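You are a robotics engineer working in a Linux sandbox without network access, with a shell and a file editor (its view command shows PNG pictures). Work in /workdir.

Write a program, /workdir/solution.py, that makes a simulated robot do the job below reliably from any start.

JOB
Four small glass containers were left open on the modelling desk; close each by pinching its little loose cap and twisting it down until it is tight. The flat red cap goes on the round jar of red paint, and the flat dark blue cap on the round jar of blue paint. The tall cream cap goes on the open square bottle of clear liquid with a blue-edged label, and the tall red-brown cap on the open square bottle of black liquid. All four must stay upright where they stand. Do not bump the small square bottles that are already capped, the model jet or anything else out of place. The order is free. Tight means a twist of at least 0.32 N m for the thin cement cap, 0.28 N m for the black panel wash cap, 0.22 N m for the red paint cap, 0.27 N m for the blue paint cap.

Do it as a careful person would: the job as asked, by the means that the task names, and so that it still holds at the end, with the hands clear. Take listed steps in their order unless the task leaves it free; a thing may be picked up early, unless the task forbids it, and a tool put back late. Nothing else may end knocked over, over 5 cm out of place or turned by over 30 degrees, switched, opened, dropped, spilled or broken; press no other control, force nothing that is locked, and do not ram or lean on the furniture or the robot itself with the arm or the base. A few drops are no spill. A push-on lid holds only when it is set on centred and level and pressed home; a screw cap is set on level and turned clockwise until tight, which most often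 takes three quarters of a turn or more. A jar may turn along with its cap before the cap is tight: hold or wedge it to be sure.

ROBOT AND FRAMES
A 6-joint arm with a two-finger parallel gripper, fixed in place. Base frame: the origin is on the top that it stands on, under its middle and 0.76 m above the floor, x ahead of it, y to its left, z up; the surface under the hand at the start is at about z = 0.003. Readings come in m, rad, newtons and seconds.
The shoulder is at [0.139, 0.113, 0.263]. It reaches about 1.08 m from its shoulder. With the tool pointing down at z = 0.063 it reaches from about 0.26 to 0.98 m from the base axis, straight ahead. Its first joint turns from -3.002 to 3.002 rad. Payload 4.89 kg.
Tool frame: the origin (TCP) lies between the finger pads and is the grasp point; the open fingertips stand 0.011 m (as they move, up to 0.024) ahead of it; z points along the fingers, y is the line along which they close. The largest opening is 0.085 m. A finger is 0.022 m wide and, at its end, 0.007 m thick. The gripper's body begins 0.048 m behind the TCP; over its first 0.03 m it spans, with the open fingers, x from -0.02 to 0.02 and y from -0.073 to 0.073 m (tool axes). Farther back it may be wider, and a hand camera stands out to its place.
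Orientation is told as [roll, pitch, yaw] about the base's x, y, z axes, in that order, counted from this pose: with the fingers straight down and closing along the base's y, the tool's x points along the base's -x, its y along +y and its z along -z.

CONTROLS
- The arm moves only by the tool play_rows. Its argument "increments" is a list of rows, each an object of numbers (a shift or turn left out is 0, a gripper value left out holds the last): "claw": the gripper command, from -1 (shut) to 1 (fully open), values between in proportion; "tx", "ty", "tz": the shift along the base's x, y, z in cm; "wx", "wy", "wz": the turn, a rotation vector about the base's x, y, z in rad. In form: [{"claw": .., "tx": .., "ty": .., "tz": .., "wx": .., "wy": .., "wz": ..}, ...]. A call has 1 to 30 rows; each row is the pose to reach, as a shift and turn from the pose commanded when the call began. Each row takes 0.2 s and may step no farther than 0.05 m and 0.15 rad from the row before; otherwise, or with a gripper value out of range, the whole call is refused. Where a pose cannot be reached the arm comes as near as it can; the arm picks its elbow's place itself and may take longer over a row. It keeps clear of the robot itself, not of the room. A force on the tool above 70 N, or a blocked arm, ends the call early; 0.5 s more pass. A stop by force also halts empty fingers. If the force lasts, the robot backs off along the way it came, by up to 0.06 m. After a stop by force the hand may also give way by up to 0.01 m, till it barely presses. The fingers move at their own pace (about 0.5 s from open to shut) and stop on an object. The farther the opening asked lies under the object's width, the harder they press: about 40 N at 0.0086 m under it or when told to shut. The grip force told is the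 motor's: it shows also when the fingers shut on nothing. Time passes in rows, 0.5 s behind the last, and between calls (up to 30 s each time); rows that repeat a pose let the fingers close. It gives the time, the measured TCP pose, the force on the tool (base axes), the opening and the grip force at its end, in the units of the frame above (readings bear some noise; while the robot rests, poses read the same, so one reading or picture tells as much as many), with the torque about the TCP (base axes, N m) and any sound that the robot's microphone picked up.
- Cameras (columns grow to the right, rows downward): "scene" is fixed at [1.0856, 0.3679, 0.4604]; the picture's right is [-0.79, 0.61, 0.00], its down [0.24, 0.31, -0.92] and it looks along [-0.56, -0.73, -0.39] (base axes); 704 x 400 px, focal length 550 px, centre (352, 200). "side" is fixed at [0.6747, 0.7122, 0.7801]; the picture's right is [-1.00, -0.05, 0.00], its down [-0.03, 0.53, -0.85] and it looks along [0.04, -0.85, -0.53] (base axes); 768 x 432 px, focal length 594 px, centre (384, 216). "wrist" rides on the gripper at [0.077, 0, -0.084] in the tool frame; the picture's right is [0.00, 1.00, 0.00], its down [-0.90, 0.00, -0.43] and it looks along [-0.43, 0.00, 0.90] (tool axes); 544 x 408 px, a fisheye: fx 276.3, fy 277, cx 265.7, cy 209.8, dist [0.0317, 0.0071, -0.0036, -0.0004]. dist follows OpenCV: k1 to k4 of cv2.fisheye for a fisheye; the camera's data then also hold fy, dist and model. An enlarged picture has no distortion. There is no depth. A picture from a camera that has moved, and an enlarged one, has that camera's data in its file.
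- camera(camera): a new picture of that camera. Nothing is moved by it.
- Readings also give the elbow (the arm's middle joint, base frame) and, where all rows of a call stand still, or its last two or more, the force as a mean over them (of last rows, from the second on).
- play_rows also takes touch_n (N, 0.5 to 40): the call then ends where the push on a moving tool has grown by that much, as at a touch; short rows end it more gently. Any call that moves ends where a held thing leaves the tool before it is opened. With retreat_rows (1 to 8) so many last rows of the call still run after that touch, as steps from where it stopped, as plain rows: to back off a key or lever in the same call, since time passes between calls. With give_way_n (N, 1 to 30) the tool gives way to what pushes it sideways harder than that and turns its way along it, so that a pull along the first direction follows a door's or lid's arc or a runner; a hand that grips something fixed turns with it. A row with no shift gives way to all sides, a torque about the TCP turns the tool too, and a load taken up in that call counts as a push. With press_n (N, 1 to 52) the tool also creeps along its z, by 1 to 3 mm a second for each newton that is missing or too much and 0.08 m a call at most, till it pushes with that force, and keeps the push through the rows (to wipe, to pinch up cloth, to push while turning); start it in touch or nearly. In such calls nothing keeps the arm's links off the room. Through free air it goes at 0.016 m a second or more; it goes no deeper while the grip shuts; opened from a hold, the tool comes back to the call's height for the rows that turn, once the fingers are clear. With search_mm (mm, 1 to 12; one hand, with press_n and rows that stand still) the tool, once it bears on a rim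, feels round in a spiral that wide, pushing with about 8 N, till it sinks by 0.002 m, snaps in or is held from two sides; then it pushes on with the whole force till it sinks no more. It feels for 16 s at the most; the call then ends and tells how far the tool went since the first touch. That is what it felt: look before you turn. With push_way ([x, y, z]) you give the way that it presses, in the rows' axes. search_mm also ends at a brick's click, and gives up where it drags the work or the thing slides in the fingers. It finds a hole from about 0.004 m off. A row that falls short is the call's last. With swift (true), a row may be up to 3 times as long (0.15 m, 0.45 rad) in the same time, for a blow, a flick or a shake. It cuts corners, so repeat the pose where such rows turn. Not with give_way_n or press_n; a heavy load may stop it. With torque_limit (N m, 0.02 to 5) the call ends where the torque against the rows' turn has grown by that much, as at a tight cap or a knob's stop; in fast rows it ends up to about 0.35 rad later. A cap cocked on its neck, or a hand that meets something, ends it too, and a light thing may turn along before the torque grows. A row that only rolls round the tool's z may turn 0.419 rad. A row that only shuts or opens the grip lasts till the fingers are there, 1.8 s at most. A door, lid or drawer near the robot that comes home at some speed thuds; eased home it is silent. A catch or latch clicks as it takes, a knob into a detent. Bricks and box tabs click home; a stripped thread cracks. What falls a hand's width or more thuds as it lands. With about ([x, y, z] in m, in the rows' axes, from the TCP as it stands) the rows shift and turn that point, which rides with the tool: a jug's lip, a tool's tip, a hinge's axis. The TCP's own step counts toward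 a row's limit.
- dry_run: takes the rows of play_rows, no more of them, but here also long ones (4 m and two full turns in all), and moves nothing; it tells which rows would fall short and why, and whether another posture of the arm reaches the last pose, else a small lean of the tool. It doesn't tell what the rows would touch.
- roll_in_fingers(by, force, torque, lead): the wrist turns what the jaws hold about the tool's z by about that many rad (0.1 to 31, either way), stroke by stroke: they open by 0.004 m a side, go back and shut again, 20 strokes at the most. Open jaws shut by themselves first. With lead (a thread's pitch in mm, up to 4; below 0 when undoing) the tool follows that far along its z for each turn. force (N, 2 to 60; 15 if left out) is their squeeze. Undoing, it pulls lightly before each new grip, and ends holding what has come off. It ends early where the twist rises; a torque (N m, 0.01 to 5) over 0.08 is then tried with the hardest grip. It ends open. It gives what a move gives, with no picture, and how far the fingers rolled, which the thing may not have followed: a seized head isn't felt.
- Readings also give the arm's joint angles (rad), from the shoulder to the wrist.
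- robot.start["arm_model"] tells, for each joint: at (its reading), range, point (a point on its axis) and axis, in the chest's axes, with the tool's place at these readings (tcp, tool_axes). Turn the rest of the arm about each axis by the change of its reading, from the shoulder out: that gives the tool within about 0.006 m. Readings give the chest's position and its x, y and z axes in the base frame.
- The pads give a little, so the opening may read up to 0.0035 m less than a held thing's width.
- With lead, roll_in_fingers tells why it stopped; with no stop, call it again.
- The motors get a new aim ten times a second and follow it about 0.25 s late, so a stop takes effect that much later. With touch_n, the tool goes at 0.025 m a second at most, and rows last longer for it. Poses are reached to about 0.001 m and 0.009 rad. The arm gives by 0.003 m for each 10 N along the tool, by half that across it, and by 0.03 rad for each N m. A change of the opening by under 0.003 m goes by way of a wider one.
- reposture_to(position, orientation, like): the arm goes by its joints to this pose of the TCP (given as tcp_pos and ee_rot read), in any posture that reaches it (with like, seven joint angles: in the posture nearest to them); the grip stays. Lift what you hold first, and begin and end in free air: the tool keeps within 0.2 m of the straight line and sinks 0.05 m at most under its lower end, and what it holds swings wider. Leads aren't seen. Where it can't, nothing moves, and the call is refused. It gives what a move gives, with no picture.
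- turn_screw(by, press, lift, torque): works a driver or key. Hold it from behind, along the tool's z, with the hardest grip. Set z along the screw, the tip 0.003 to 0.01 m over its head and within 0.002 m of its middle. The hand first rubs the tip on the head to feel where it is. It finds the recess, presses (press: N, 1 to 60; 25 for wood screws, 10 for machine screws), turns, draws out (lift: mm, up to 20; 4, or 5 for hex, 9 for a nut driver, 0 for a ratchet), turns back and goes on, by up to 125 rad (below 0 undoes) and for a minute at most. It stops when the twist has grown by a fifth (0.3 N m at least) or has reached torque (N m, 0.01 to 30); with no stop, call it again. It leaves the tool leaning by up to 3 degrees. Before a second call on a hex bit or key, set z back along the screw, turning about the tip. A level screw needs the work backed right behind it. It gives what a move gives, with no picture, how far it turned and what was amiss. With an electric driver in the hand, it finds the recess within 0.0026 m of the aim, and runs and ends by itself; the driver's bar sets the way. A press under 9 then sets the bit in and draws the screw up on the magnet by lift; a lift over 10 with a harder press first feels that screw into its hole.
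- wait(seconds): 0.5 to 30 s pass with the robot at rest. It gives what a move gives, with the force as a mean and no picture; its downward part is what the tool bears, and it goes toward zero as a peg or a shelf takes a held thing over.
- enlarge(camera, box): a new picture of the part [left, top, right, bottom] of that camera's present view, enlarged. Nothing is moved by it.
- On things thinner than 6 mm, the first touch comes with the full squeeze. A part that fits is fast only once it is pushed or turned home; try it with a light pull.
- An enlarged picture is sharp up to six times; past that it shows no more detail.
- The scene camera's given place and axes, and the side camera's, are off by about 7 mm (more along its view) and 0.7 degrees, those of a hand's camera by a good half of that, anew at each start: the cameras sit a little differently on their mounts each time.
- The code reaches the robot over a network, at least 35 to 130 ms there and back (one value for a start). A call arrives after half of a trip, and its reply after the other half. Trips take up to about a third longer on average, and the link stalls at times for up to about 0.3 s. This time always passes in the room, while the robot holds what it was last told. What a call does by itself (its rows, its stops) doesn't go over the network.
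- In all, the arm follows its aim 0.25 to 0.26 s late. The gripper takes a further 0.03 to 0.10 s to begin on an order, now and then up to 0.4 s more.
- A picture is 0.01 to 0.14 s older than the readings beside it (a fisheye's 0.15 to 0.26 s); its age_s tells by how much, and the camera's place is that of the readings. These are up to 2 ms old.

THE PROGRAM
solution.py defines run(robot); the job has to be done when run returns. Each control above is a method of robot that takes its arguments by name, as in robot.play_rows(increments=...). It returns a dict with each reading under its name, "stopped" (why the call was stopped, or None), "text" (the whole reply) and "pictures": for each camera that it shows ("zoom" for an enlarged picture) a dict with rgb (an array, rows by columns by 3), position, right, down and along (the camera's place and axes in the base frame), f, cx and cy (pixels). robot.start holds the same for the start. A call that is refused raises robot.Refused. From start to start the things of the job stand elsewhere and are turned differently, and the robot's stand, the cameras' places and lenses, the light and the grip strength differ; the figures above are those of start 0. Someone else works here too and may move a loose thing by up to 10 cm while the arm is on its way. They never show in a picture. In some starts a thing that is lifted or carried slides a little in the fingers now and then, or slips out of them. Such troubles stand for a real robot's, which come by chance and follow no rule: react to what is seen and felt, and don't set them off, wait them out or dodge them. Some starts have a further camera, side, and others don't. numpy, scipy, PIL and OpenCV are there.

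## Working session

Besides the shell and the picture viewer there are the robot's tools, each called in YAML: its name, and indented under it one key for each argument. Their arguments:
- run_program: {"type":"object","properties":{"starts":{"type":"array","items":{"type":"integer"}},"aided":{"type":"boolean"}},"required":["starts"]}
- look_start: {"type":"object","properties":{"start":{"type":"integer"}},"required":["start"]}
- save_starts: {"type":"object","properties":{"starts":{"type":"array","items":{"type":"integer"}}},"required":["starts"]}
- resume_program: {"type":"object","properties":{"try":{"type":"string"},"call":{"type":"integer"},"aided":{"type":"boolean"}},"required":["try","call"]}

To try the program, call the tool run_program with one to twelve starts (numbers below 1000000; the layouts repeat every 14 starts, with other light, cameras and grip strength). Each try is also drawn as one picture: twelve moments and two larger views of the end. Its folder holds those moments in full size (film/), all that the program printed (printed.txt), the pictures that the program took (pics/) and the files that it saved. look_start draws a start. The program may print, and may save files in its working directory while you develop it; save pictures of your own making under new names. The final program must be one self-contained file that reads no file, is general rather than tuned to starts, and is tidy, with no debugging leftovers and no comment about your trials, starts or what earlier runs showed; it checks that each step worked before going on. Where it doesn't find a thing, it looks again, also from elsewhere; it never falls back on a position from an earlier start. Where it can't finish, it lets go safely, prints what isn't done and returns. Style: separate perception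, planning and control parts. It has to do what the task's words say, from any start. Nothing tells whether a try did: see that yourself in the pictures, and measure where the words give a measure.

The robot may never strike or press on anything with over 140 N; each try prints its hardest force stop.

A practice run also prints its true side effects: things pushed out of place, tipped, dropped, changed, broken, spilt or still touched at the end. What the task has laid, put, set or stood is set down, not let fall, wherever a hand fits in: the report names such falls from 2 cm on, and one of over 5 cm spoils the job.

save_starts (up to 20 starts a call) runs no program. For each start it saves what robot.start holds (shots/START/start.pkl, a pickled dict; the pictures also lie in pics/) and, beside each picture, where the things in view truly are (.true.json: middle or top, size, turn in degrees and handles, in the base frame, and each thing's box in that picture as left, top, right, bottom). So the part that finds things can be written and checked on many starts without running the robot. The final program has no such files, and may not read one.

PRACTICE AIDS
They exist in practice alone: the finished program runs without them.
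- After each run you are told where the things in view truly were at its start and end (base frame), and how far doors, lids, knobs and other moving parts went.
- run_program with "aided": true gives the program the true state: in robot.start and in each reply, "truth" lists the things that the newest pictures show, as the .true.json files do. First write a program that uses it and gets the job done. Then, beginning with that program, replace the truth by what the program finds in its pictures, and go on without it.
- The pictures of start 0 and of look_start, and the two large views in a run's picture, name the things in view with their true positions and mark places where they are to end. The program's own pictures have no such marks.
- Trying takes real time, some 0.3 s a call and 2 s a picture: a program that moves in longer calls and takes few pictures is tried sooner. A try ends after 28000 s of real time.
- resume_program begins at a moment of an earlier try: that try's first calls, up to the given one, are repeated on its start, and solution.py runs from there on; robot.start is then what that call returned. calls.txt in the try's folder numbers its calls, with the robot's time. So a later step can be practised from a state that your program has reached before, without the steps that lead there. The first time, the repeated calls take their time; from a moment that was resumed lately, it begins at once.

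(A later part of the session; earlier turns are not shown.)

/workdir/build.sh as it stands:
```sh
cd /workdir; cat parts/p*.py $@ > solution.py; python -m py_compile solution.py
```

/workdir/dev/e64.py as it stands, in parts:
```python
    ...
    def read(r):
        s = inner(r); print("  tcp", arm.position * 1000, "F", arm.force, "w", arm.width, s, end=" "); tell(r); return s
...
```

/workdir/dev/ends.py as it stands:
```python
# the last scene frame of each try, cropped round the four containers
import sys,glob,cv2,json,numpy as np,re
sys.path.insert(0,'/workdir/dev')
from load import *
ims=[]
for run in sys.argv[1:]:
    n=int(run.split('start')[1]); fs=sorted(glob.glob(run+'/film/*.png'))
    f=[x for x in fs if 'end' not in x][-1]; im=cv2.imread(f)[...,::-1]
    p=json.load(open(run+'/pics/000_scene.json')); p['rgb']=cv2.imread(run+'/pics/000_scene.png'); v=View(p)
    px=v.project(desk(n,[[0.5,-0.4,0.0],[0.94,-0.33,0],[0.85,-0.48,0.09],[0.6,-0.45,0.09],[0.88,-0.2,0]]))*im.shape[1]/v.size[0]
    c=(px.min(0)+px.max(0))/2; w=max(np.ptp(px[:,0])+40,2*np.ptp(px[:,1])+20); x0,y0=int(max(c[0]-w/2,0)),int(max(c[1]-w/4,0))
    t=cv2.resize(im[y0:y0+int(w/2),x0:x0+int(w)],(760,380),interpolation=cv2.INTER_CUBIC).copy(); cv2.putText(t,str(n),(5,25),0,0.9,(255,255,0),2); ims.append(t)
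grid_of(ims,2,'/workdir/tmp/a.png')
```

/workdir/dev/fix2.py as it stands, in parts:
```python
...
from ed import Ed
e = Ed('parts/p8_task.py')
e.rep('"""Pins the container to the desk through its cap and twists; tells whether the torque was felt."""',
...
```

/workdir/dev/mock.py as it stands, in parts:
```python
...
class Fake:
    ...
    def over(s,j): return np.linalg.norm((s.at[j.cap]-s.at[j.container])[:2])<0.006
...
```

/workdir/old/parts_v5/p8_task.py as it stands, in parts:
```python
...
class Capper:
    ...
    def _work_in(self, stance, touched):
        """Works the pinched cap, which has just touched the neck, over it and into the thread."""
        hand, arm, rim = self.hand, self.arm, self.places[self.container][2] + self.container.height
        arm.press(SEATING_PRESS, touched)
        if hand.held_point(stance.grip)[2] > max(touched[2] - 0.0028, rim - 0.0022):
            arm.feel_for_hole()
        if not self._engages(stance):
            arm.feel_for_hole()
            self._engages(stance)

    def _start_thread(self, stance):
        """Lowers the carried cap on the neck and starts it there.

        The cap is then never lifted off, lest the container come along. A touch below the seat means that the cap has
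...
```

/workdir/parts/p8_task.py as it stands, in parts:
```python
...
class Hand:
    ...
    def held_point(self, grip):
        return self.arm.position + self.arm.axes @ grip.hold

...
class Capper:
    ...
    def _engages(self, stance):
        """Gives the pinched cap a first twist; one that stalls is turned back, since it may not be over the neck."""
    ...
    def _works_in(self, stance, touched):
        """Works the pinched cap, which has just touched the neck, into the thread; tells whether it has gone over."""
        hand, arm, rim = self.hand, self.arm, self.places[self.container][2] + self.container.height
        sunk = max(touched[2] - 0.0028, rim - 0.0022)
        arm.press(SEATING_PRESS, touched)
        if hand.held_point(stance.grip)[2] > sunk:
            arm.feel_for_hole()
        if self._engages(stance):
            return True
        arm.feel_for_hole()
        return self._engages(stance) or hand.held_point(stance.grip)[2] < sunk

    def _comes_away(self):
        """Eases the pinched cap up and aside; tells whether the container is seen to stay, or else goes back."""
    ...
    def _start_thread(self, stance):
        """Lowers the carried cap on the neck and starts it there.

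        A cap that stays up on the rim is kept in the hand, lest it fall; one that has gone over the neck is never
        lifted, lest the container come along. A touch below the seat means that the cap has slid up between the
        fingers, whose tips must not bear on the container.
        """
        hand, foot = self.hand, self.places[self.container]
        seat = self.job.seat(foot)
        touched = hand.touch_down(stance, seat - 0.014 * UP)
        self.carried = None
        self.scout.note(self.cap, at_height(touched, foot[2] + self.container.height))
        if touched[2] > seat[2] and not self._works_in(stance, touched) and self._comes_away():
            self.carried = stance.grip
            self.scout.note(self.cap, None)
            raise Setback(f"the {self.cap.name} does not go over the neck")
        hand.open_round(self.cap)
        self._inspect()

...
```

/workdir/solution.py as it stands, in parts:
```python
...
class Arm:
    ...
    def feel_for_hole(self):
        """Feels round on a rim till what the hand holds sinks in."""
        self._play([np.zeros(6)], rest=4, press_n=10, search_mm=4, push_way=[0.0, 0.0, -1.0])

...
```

View /workdir/tmp/a.png

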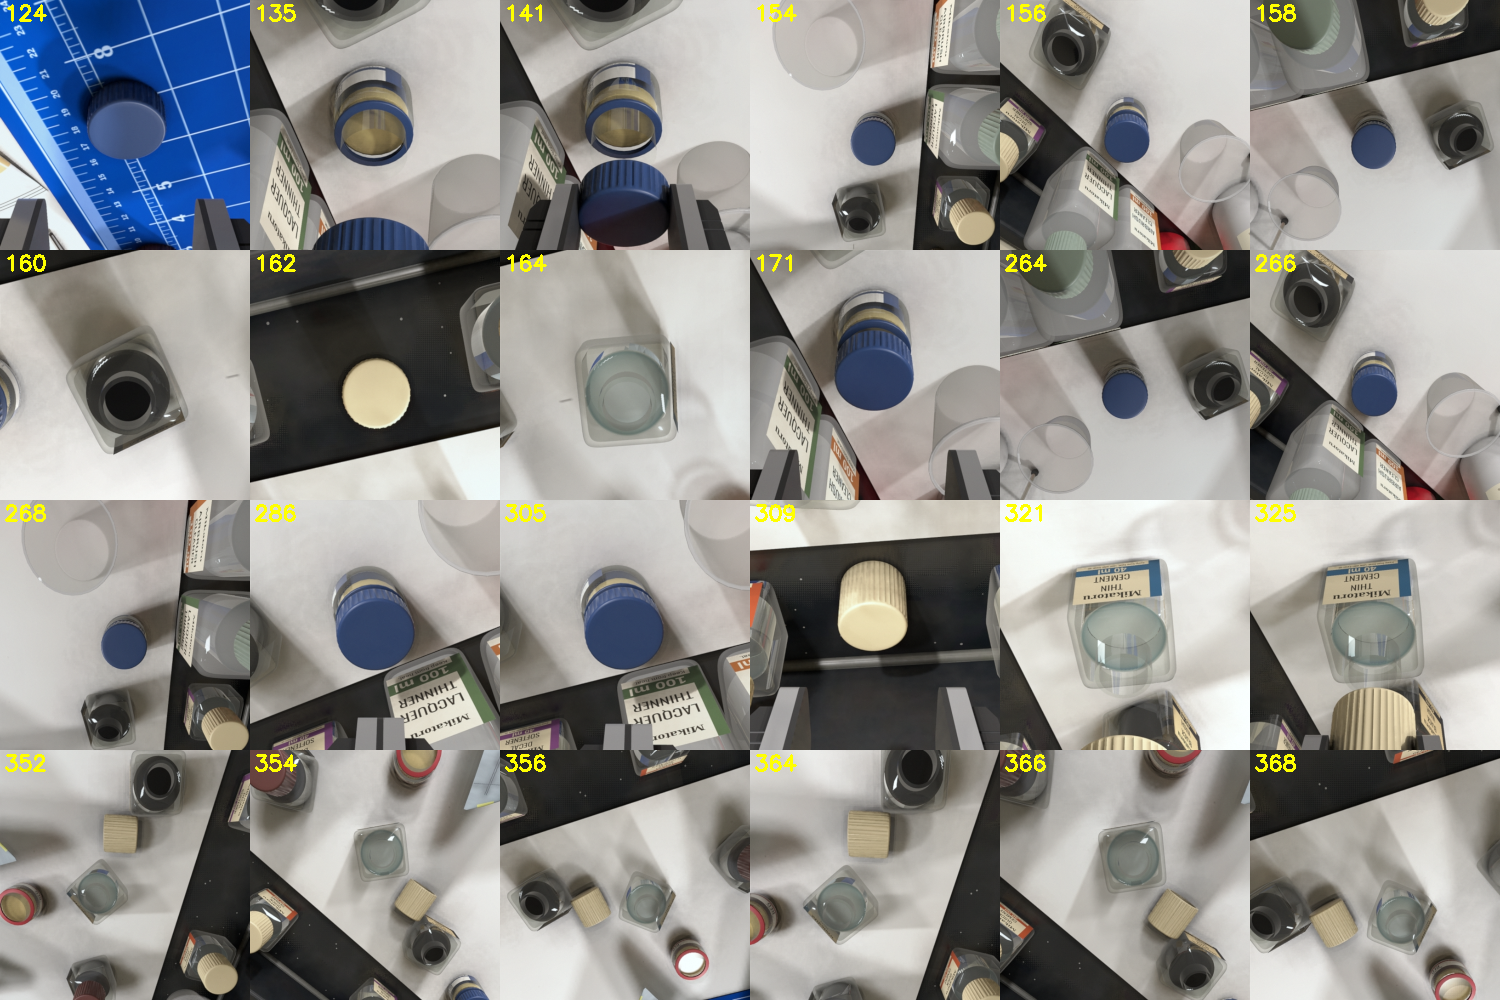

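```bash
cd /workdir && python - <<'E'
p='parts/p8_task.py'; s=open(p).read()
def rep(a,b):
    global s
    assert s.count(a)==1,a
    s=s.replace(a,b)
rep('''        """Works the pinched cap, which has just touched the neck, into the thread; tells whether it has gone over."""
''','''        """Works the pinched cap, which has just touched the neck, into the thread; False if it was taken off again."""
''')
rep('''        sunk = max(touched[2] - 0.0028, rim - 0.0022)
''','')
rep('''[2] > sunk:
''','''[2] > max(touched[2] - 0.0028, rim - 0.0022):
''')
rep('''        if self._engages(stance):
            return True
        arm.feel_for_hole()
        return self._engages(stance) or hand.held_point(stance.grip)[2] < sunk
''','''        if not self._engages(stance):
            if self._comes_away():
                return False
            arm.feel_for_hole()
            self._engages(stance)
        return True
''')
rep(" and self._comes_away():",":")
rep('''        A cap that stays up on the rim is kept in the hand, lest it fall; one that has gone over the neck is never
        lifted, lest the container come along. A touch below the seat means that the cap has slid up between the
        fingers, whose tips must not bear on the container.
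''','''        A cap that will not start is kept in the hand, lest it fall, unless the container would come along. A touch
        below the seat means that the cap has slid up between the fingers, whose tips must not bear on the container.
''')
open(p,'w').write(s)
E
sh build.sh && python dev/lint.py | tail -1; OMP_NUM_THREADS=1 timeout 75 python -u dev/mock.py 0 stall=1 > tmp/m1.txt 2>&1; cat tmp/m1.txt | cut -c1-200 | tail; if grep -q Traceback tmp/m1.txt || ! grep -q "does not go over" tmp/m1.txt; then cp tmp/final_v6.py solution.py; echo KEPT_V6; else cp solution.py tmp/final_v7.py; echo V7; fi
```

```text
lines 1802 over 120: 0 max 120
   FAULT stall
thin cement: the thin cement cap does not go over the neck
V7
```

run_program:
  starts: [160,161,162]

```text
start 160: the program ran to its end; ended at 1332 s after 688 calls; force stops 1, the hardest at 71 N; side effects: none; picture: runs/063_start160/film.png
truly, at the start (base frame, m): black panel wash middle [0.723, -0.425, 0.028], turned -47.0 degrees; thin cement middle [0.826, -0.404, 0.028], turned 42.0 degrees; red paint jar middle [0.668, -0.357, 0.024], turned 99.0 degrees; blue paint jar middle [0.883, -0.356, 0.024], turned -91.0 degrees; grey panel wash middle [0.6, -0.43, 0.028], turned -150.0 degrees; desk lamp shade middle [0.395, -0.19, 0.283], turned to 0.0 degrees (shut 0.0, open 45.0); port wing middle [0.567, -0.087, 0.072], turned -138.0 degrees; port tailplane middle [0.519, -0.177, 0.061], turned to 0.0 degrees (shut 0.0, open 16.0); model jet middle [0.686, -0.159, 0.075], turned -150.0 degrees; port wheel middle [0.613, -0.144, 0.035], turned -150.0 degrees; cockpit canopy middle [0.64, -0.044, 0.012], turned 172.0 degrees; missile pylon middle [0.72, -0.105, 0.031],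 turned -136.0 degrees; starboard tailplane middle [0.589, -0.296, 0.061], turned to 0.0 degrees (shut 0.0, open 16.0); turntable plate middle [0.697, -0.162, 0.02], turned to -0.0 degrees (shut 0.0, open 360.0); work mat middle [0.679, -0.148, 0.004], turned 180.0 degrees; starboard wing middle [0.69, -0.298, 0.072], turned 18.0 degrees
truly, at the end (base frame, m): black panel wash middle [0.719, -0.424, 0.028], turned -44.0 degrees; thin cement middle [0.825, -0.404, 0.028], turned 43.0 degrees; red paint jar middle [0.667, -0.357, 0.024], turned 88.0 degrees; blue paint jar middle [0.884, -0.356, 0.024], turned -110.0 degrees; grey panel wash middle [0.6, -0.43, 0.028], turned -150.0 degrees; model jet middle [0.686, -0.159, 0.075], turned -150.0 degrees; port wing middle [0.567, -0.087, 0.072], turned -138.0 degrees; starboard wing middle [0.69, -0.298, 0.072], turned 18.0 degrees; missile pylon middle [0.72, -0.105, 0.031], turned -136.0 degrees; port wheel middle [0.613, -0.144, 0.035], turned -150.0 degrees; turntable plate middle [0.697, -0.162, 0.02], turned to -0.0 degrees (shut 0.0, open 360.0); paint turntable middle [0.697, -0.162, 0.009], turned 180.0 degrees; work mat middle [0.679, -0.148, 0.004], turned 180.0 degrees; port tailplane middle [0.519, -0.177, 0.061], turned to 0.0 degrees (shut 0.0, open 16.0); starboard tailplane middle [0.589, -0.296, 0.061], turned to 0.0 degrees (shut 0.0, open 16.0); desk lamp shade middle [0.395, -0.19, 0.283], turned to 0.0 degrees (shut 0.0, open 45.0)
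truly, parts that move: desk lamp shade turns from 0 (shut) to 45 (open) degrees: 0 at the start, 0 to 0 on the way, 0 at the end; port tailplane turns from 0 (shut) to 16 (open) degrees: 0 at the start, 0 to 0 on the way, 0 at the end; starboard tailplane turns from 0 (shut) to 16 (open) degrees: 0 at the start, 0 to 0 on the way, 0 at the end; turntable plate turns from 0 (shut) to 360 (open) degrees: -0 at the start, -0 to -0 on the way, -0 at the end; port wing spar turns from 48 (shut) to 0 (open) degrees: 0 at the start, 0 to 0 on the way, 0 at the end; airbrush trigger slides from 0 (shut) to 3 (open) mm: -0 at the start, -0 to -0 on the way, -0 at the end; speaker key slides from 0 (shut) to 2 (open) mm: -0 at the start, -0 to -0 on the way, -0 at the end; starboard wing spar turns from 48 (shut) to 0 (open) degrees: 0 at the start, 0 to 0 on the way, 0 at the end
red paint jar: closed and tight
blue paint jar: closed and tight
black panel wash: closed and tight
thin cement: closed and tight

start 161: the program ran to its end; ended at 1364 s after 669 calls; force stops 0; side effects: none; picture: runs/063_start161/film.png
truly, at the start (base frame, m): black panel wash middle [0.734, -0.383, 0.028], turned -16.0 degrees; thin cement middle [0.638, -0.358, 0.028], turned 170.0 degrees; red paint jar middle [0.533, -0.39, 0.024], turned -147.0 degrees; blue paint jar middle [0.89, -0.33, 0.024], turned 180.0 degrees; grey panel wash middle [0.6, -0.43, 0.028], turned -150.0 degrees; desk lamp shade middle [0.395, -0.19, 0.283], turned to 0.0 degrees (shut 0.0, open 45.0); port tailplane middle [0.519, -0.177, 0.061], turned to 0.0 degrees (shut 0.0, open 16.0); starboard tailplane middle [0.589, -0.296, 0.061], turned to 0.0 degrees (shut 0.0, open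 16.0); port wing middle [0.567, -0.087, 0.072], turned -138.0 degrees; model jet middle [0.686, -0.16, 0.075], turned -150.0 degrees; starboard wing middle [0.69, -0.299, 0.072], turned 18.0 degrees; port wheel middle [0.613, -0.144, 0.035], turned -150.0 degrees; grey panel wash cap middle [0.6, -0.43, 0.056], turned -150.0 degrees; turntable plate middle [0.697, -0.162, 0.02], turned to -0.0 degrees (shut 0.0, open 360.0); work mat middle [0.679, -0.148, 0.004], turned 180.0 degrees; paint turntable middle [0.697, -0.162, 0.009], turned 180.0 degrees
truly, at the end (base frame, m): black panel wash middle [0.733, -0.383, 0.028], turned -12.0 degrees; thin cement middle [0.636, -0.357, 0.028], turned 171.0 degrees; red paint jar middle [0.532, -0.391, 0.024], turned -159.0 degrees; blue paint jar middle [0.89, -0.33, 0.024], turned 163.0 degrees; grey panel wash middle [0.6, -0.43, 0.028], turned -150.0 degrees; model jet middle [0.686, -0.16, 0.075], turned -150.0 degrees; port wing middle [0.567, -0.087, 0.072], turned -138.0 degrees; starboard wing middle [0.69, -0.299, 0.072], turned 18.0 degrees; missile pylon middle [0.72, -0.105, 0.031], turned -136.0 degrees; port wheel middle [0.613, -0.144, 0.035], turned -150.0 degrees; turntable plate middle [0.697, -0.162, 0.02], turned to -0.0 degrees (shut 0.0, open 360.0); paint turntable middle [0.697, -0.162, 0.009], turned 180.0 degrees; work mat middle [0.679, -0.148, 0.004], turned 180.0 degrees; port tailplane middle [0.519, -0.177, 0.061], turned to 0.0 degrees (shut 0.0, open 16.0); starboard tailplane middle [0.589, -0.296, 0.061], turned to 0.0 degrees (shut 0.0, open 16.0); cockpit canopy middle [0.64, -0.045, 0.012], turned 172.0 degrees
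truly, parts that move: desk lamp shade turns from 0 (shut) to 45 (open) degrees: 0 at the start, 0 to 0 on the way, 0 at the end; port tailplane turns from 0 (shut) to 16 (open) degrees: 0 at the start, 0 to 0 on the way, 0 at the end; starboard tailplane turns from 0 (shut) to 16 (open) degrees: 0 at the start, 0 to 0 on the way, 0 at the end; turntable plate turns from 0 (shut) to 360 (open) degrees: -0 at the start, -0 to -0 on the way, -0 at the end; port wing spar turns from 48 (shut) to 0 (open) degrees: 0 at the start, 0 to 0 on the way, 0 at the end; airbrush trigger slides from 0 (shut) to 3 (open) mm: -0 at the start, -0 to -0 on the way, -0 at the end; speaker key slides from 0 (shut) to 2 (open) mm: -0 at the start, -0 to -0 on the way, -0 at the end
black panel wash: the black panel wash has been moved
red paint jar: closed and tight
blue paint jar: closed and tight
black panel wash: closed and tight
thin cement: closed and tight

start 162: the program ran to its end; ended at 1262 s after 628 calls; force stops 0; side effects: none; picture: runs/063_start162/film.png
truly, at the start (base frame, m): black panel wash middle [0.767, -0.473, 0.028], turned -133.0 degrees; thin cement middle [0.823, -0.369, 0.028], turned -147.0 degrees; red paint jar middle [0.701, -0.411, 0.024], turned -46.0 degrees; blue paint jar middle [0.89, -0.33, 0.024], turned 180.0 degrees; grey panel wash middle [0.6, -0.43, 0.028], turned -150.0 degrees; desk lamp shade middle [0.395, -0.19, 0.283], turned to 0.0 degrees (shut 0.0, open 45.0); port wing middle [0.567, -0.087, 0.072], turned -138.0 degrees; port tailplane middle [0.519, -0.177, 0.061], turned to 0.0 degrees (shut 0.0, open 16.0); masking marker middle [0.343, -0.073, 0.009], turned -180.0 degrees; lid middle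 [0.293, -0.092, 0.009], turned 179.0 degrees; port wheel middle [0.613, -0.144, 0.035], turned -150.0 degrees; cockpit canopy middle [0.64, -0.044, 0.012], turned 172.0 degrees; model jet middle [0.686, -0.159, 0.075], turned -150.0 degrees; sanding block middle [0.315, -0.225, 0.011], turned -90.0 degrees; missile pylon middle [0.72, -0.105, 0.031], turned -136.0 degrees; work mat middle [0.679, -0.148, 0.004], turned 180.0 degrees
truly, at the end (base frame, m): black panel wash middle [0.765, -0.472, 0.028], turned -129.0 degrees; thin cement middle [0.817, -0.369, 0.028], turned -135.0 degrees; red paint jar middle [0.699, -0.41, 0.024], turned -57.0 degrees; blue paint jar middle [0.89, -0.33, 0.024], turned 164.0 degrees; grey panel wash middle [0.6, -0.43, 0.028], turned -150.0 degrees; model jet middle [0.686, -0.159, 0.075], turned -150.0 degrees; port wing middle [0.567, -0.087, 0.072], turned -138.0 degrees; starboard wing middle [0.69, -0.298, 0.072], turned 18.0 degrees; port wheel middle [0.613, -0.144, 0.035], turned -150.0 degrees; missile pylon middle [0.72, -0.105, 0.031], turned -136.0 degrees; turntable plate middle [0.697, -0.162, 0.02], turned to -0.0 degrees (shut 0.0, open 360.0); port tailplane middle [0.519, -0.177, 0.061], turned to 0.0 degrees (shut 0.0, open 16.0); paint turntable middle [0.697, -0.162, 0.009], turned 180.0 degrees; starboard tailplane middle [0.589, -0.296, 0.061], turned to 0.0 degrees (shut 0.0, open 16.0); desk lamp shade middle [0.395, -0.19, 0.283], turned to 0.0 degrees (shut 0.0, open 45.0); work mat middle [0.679, -0.148, 0.004], turned 180.0 degrees
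truly, parts that move: desk lamp shade turns from 0 (shut) to 45 (open) degrees: 0 at the start, 0 to 0 on the way, 0 at the end; port tailplane turns from 0 (shut) to 16 (open) degrees: 0 at the start, 0 to 0 on the way, 0 at the end; starboard tailplane turns from 0 (shut) to 16 (open) degrees: 0 at the start, 0 to 0 on the way, 0 at the end; turntable plate turns from 0 (shut) to 360 (open) degrees: -0 at the start, -0 to -0 on the way, -0 at the end; port wing spar turns from 48 (shut) to 0 (open) degrees: 0 at the start, 0 to 0 on the way, 0 at the end; airbrush trigger slides from 0 (shut) to 3 (open) mm: -0 at the start, -0 to -0 on the way, -0 at the end; starboard wing spar turns from 48 (shut) to 0 (open) degrees: 0 at the start, 0 to 0 on the way, 0 at the end
red paint jar: closed and tight
blue paint jar: closed and tight
black panel wash: closed and tight
thin cement: closed and tight
```

```bash
cd /workdir && md5sum solution.py tmp/final_v[67].py && python dev/ends.py runs/063_start* && python - <<'E'
import cv2,glob,numpy as np
a=cv2.imread('tmp/a.png')
w=np.hstack([cv2.resize(cv2.imread(r+'/film.png')[600:920,692:932],(390,520),interpolation=cv2.INTER_CUBIC) for r in sorted(glob.glob('runs/063_start*'))])
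cv2.imwrite('tmp/a.png',np.vstack([a,np.pad(w,((0,0),(0,a.shape[1]-w.shape[1]),(0,0)))]))
E
```

```text
4918797713d3a2a9175eb36dc392c9f0  solution.py
f752429222483b57ba34307ee275c8f3  tmp/final_v6.py
4918797713d3a2a9175eb36dc392c9f0  tmp/final_v7.py
```

View /workdir/tmp/a.png

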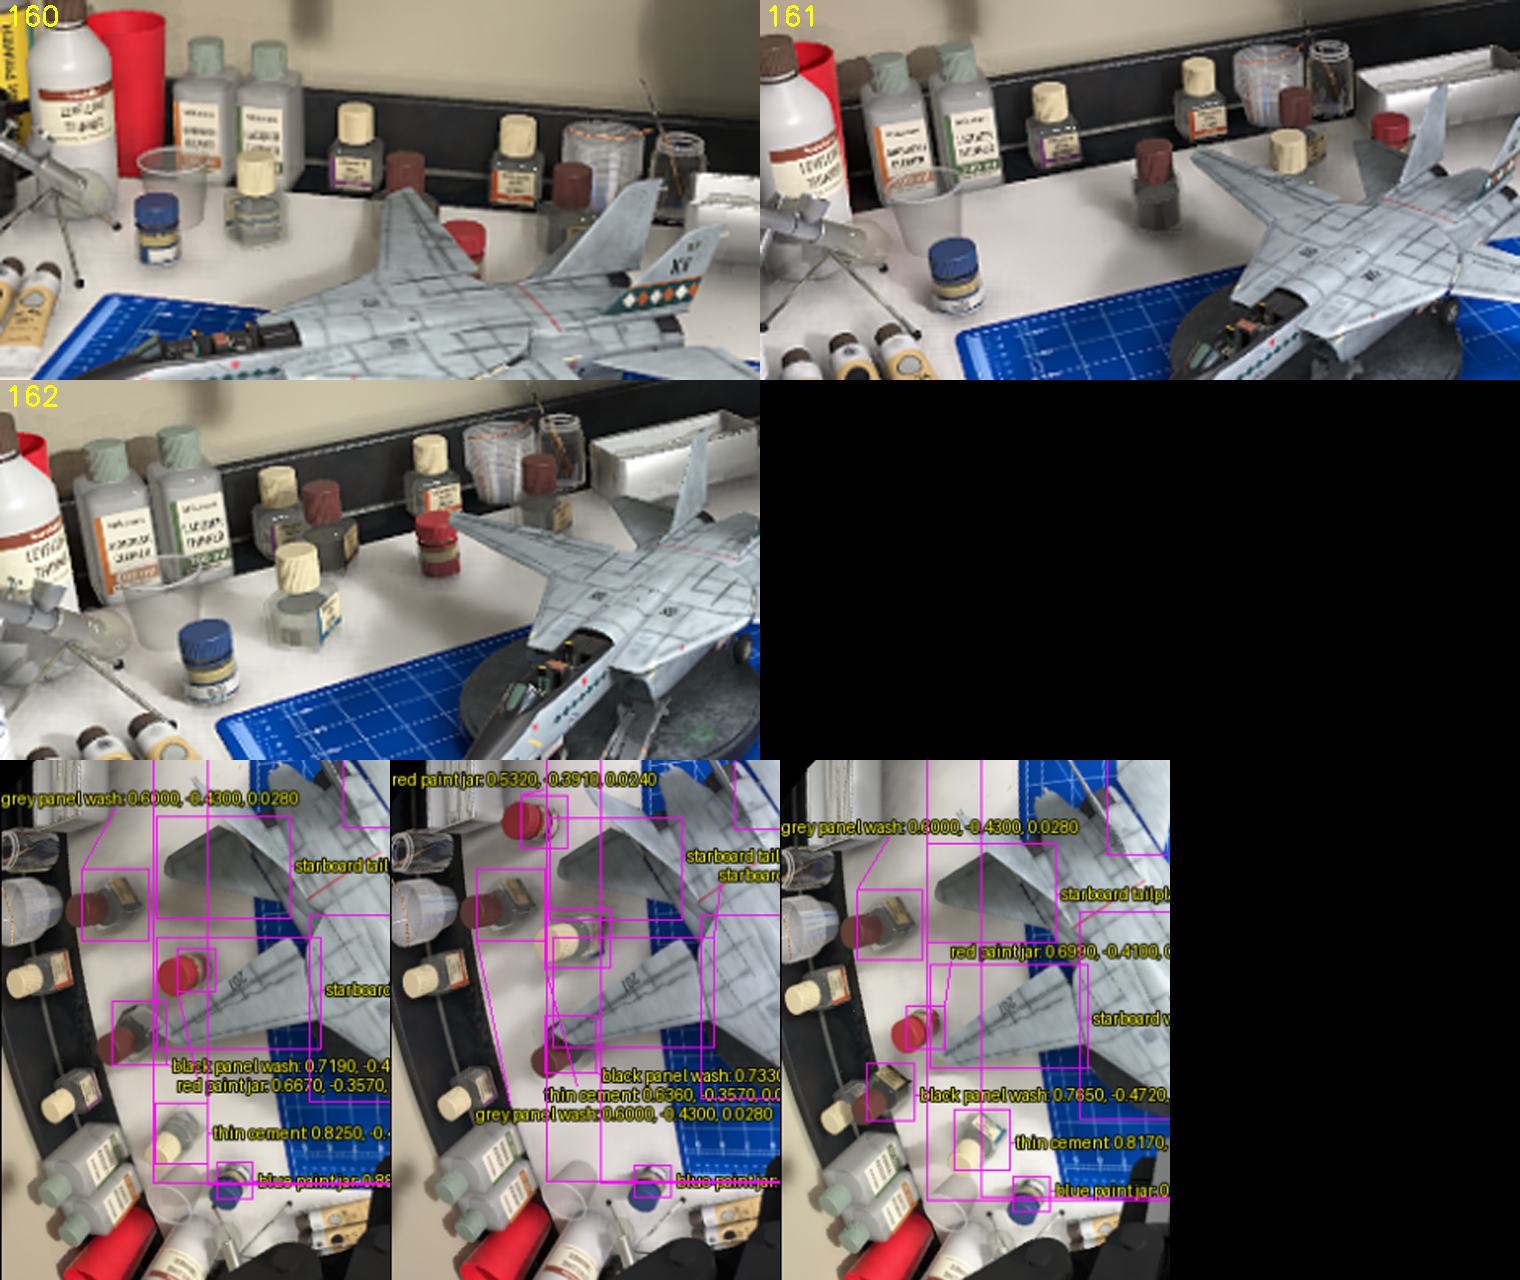

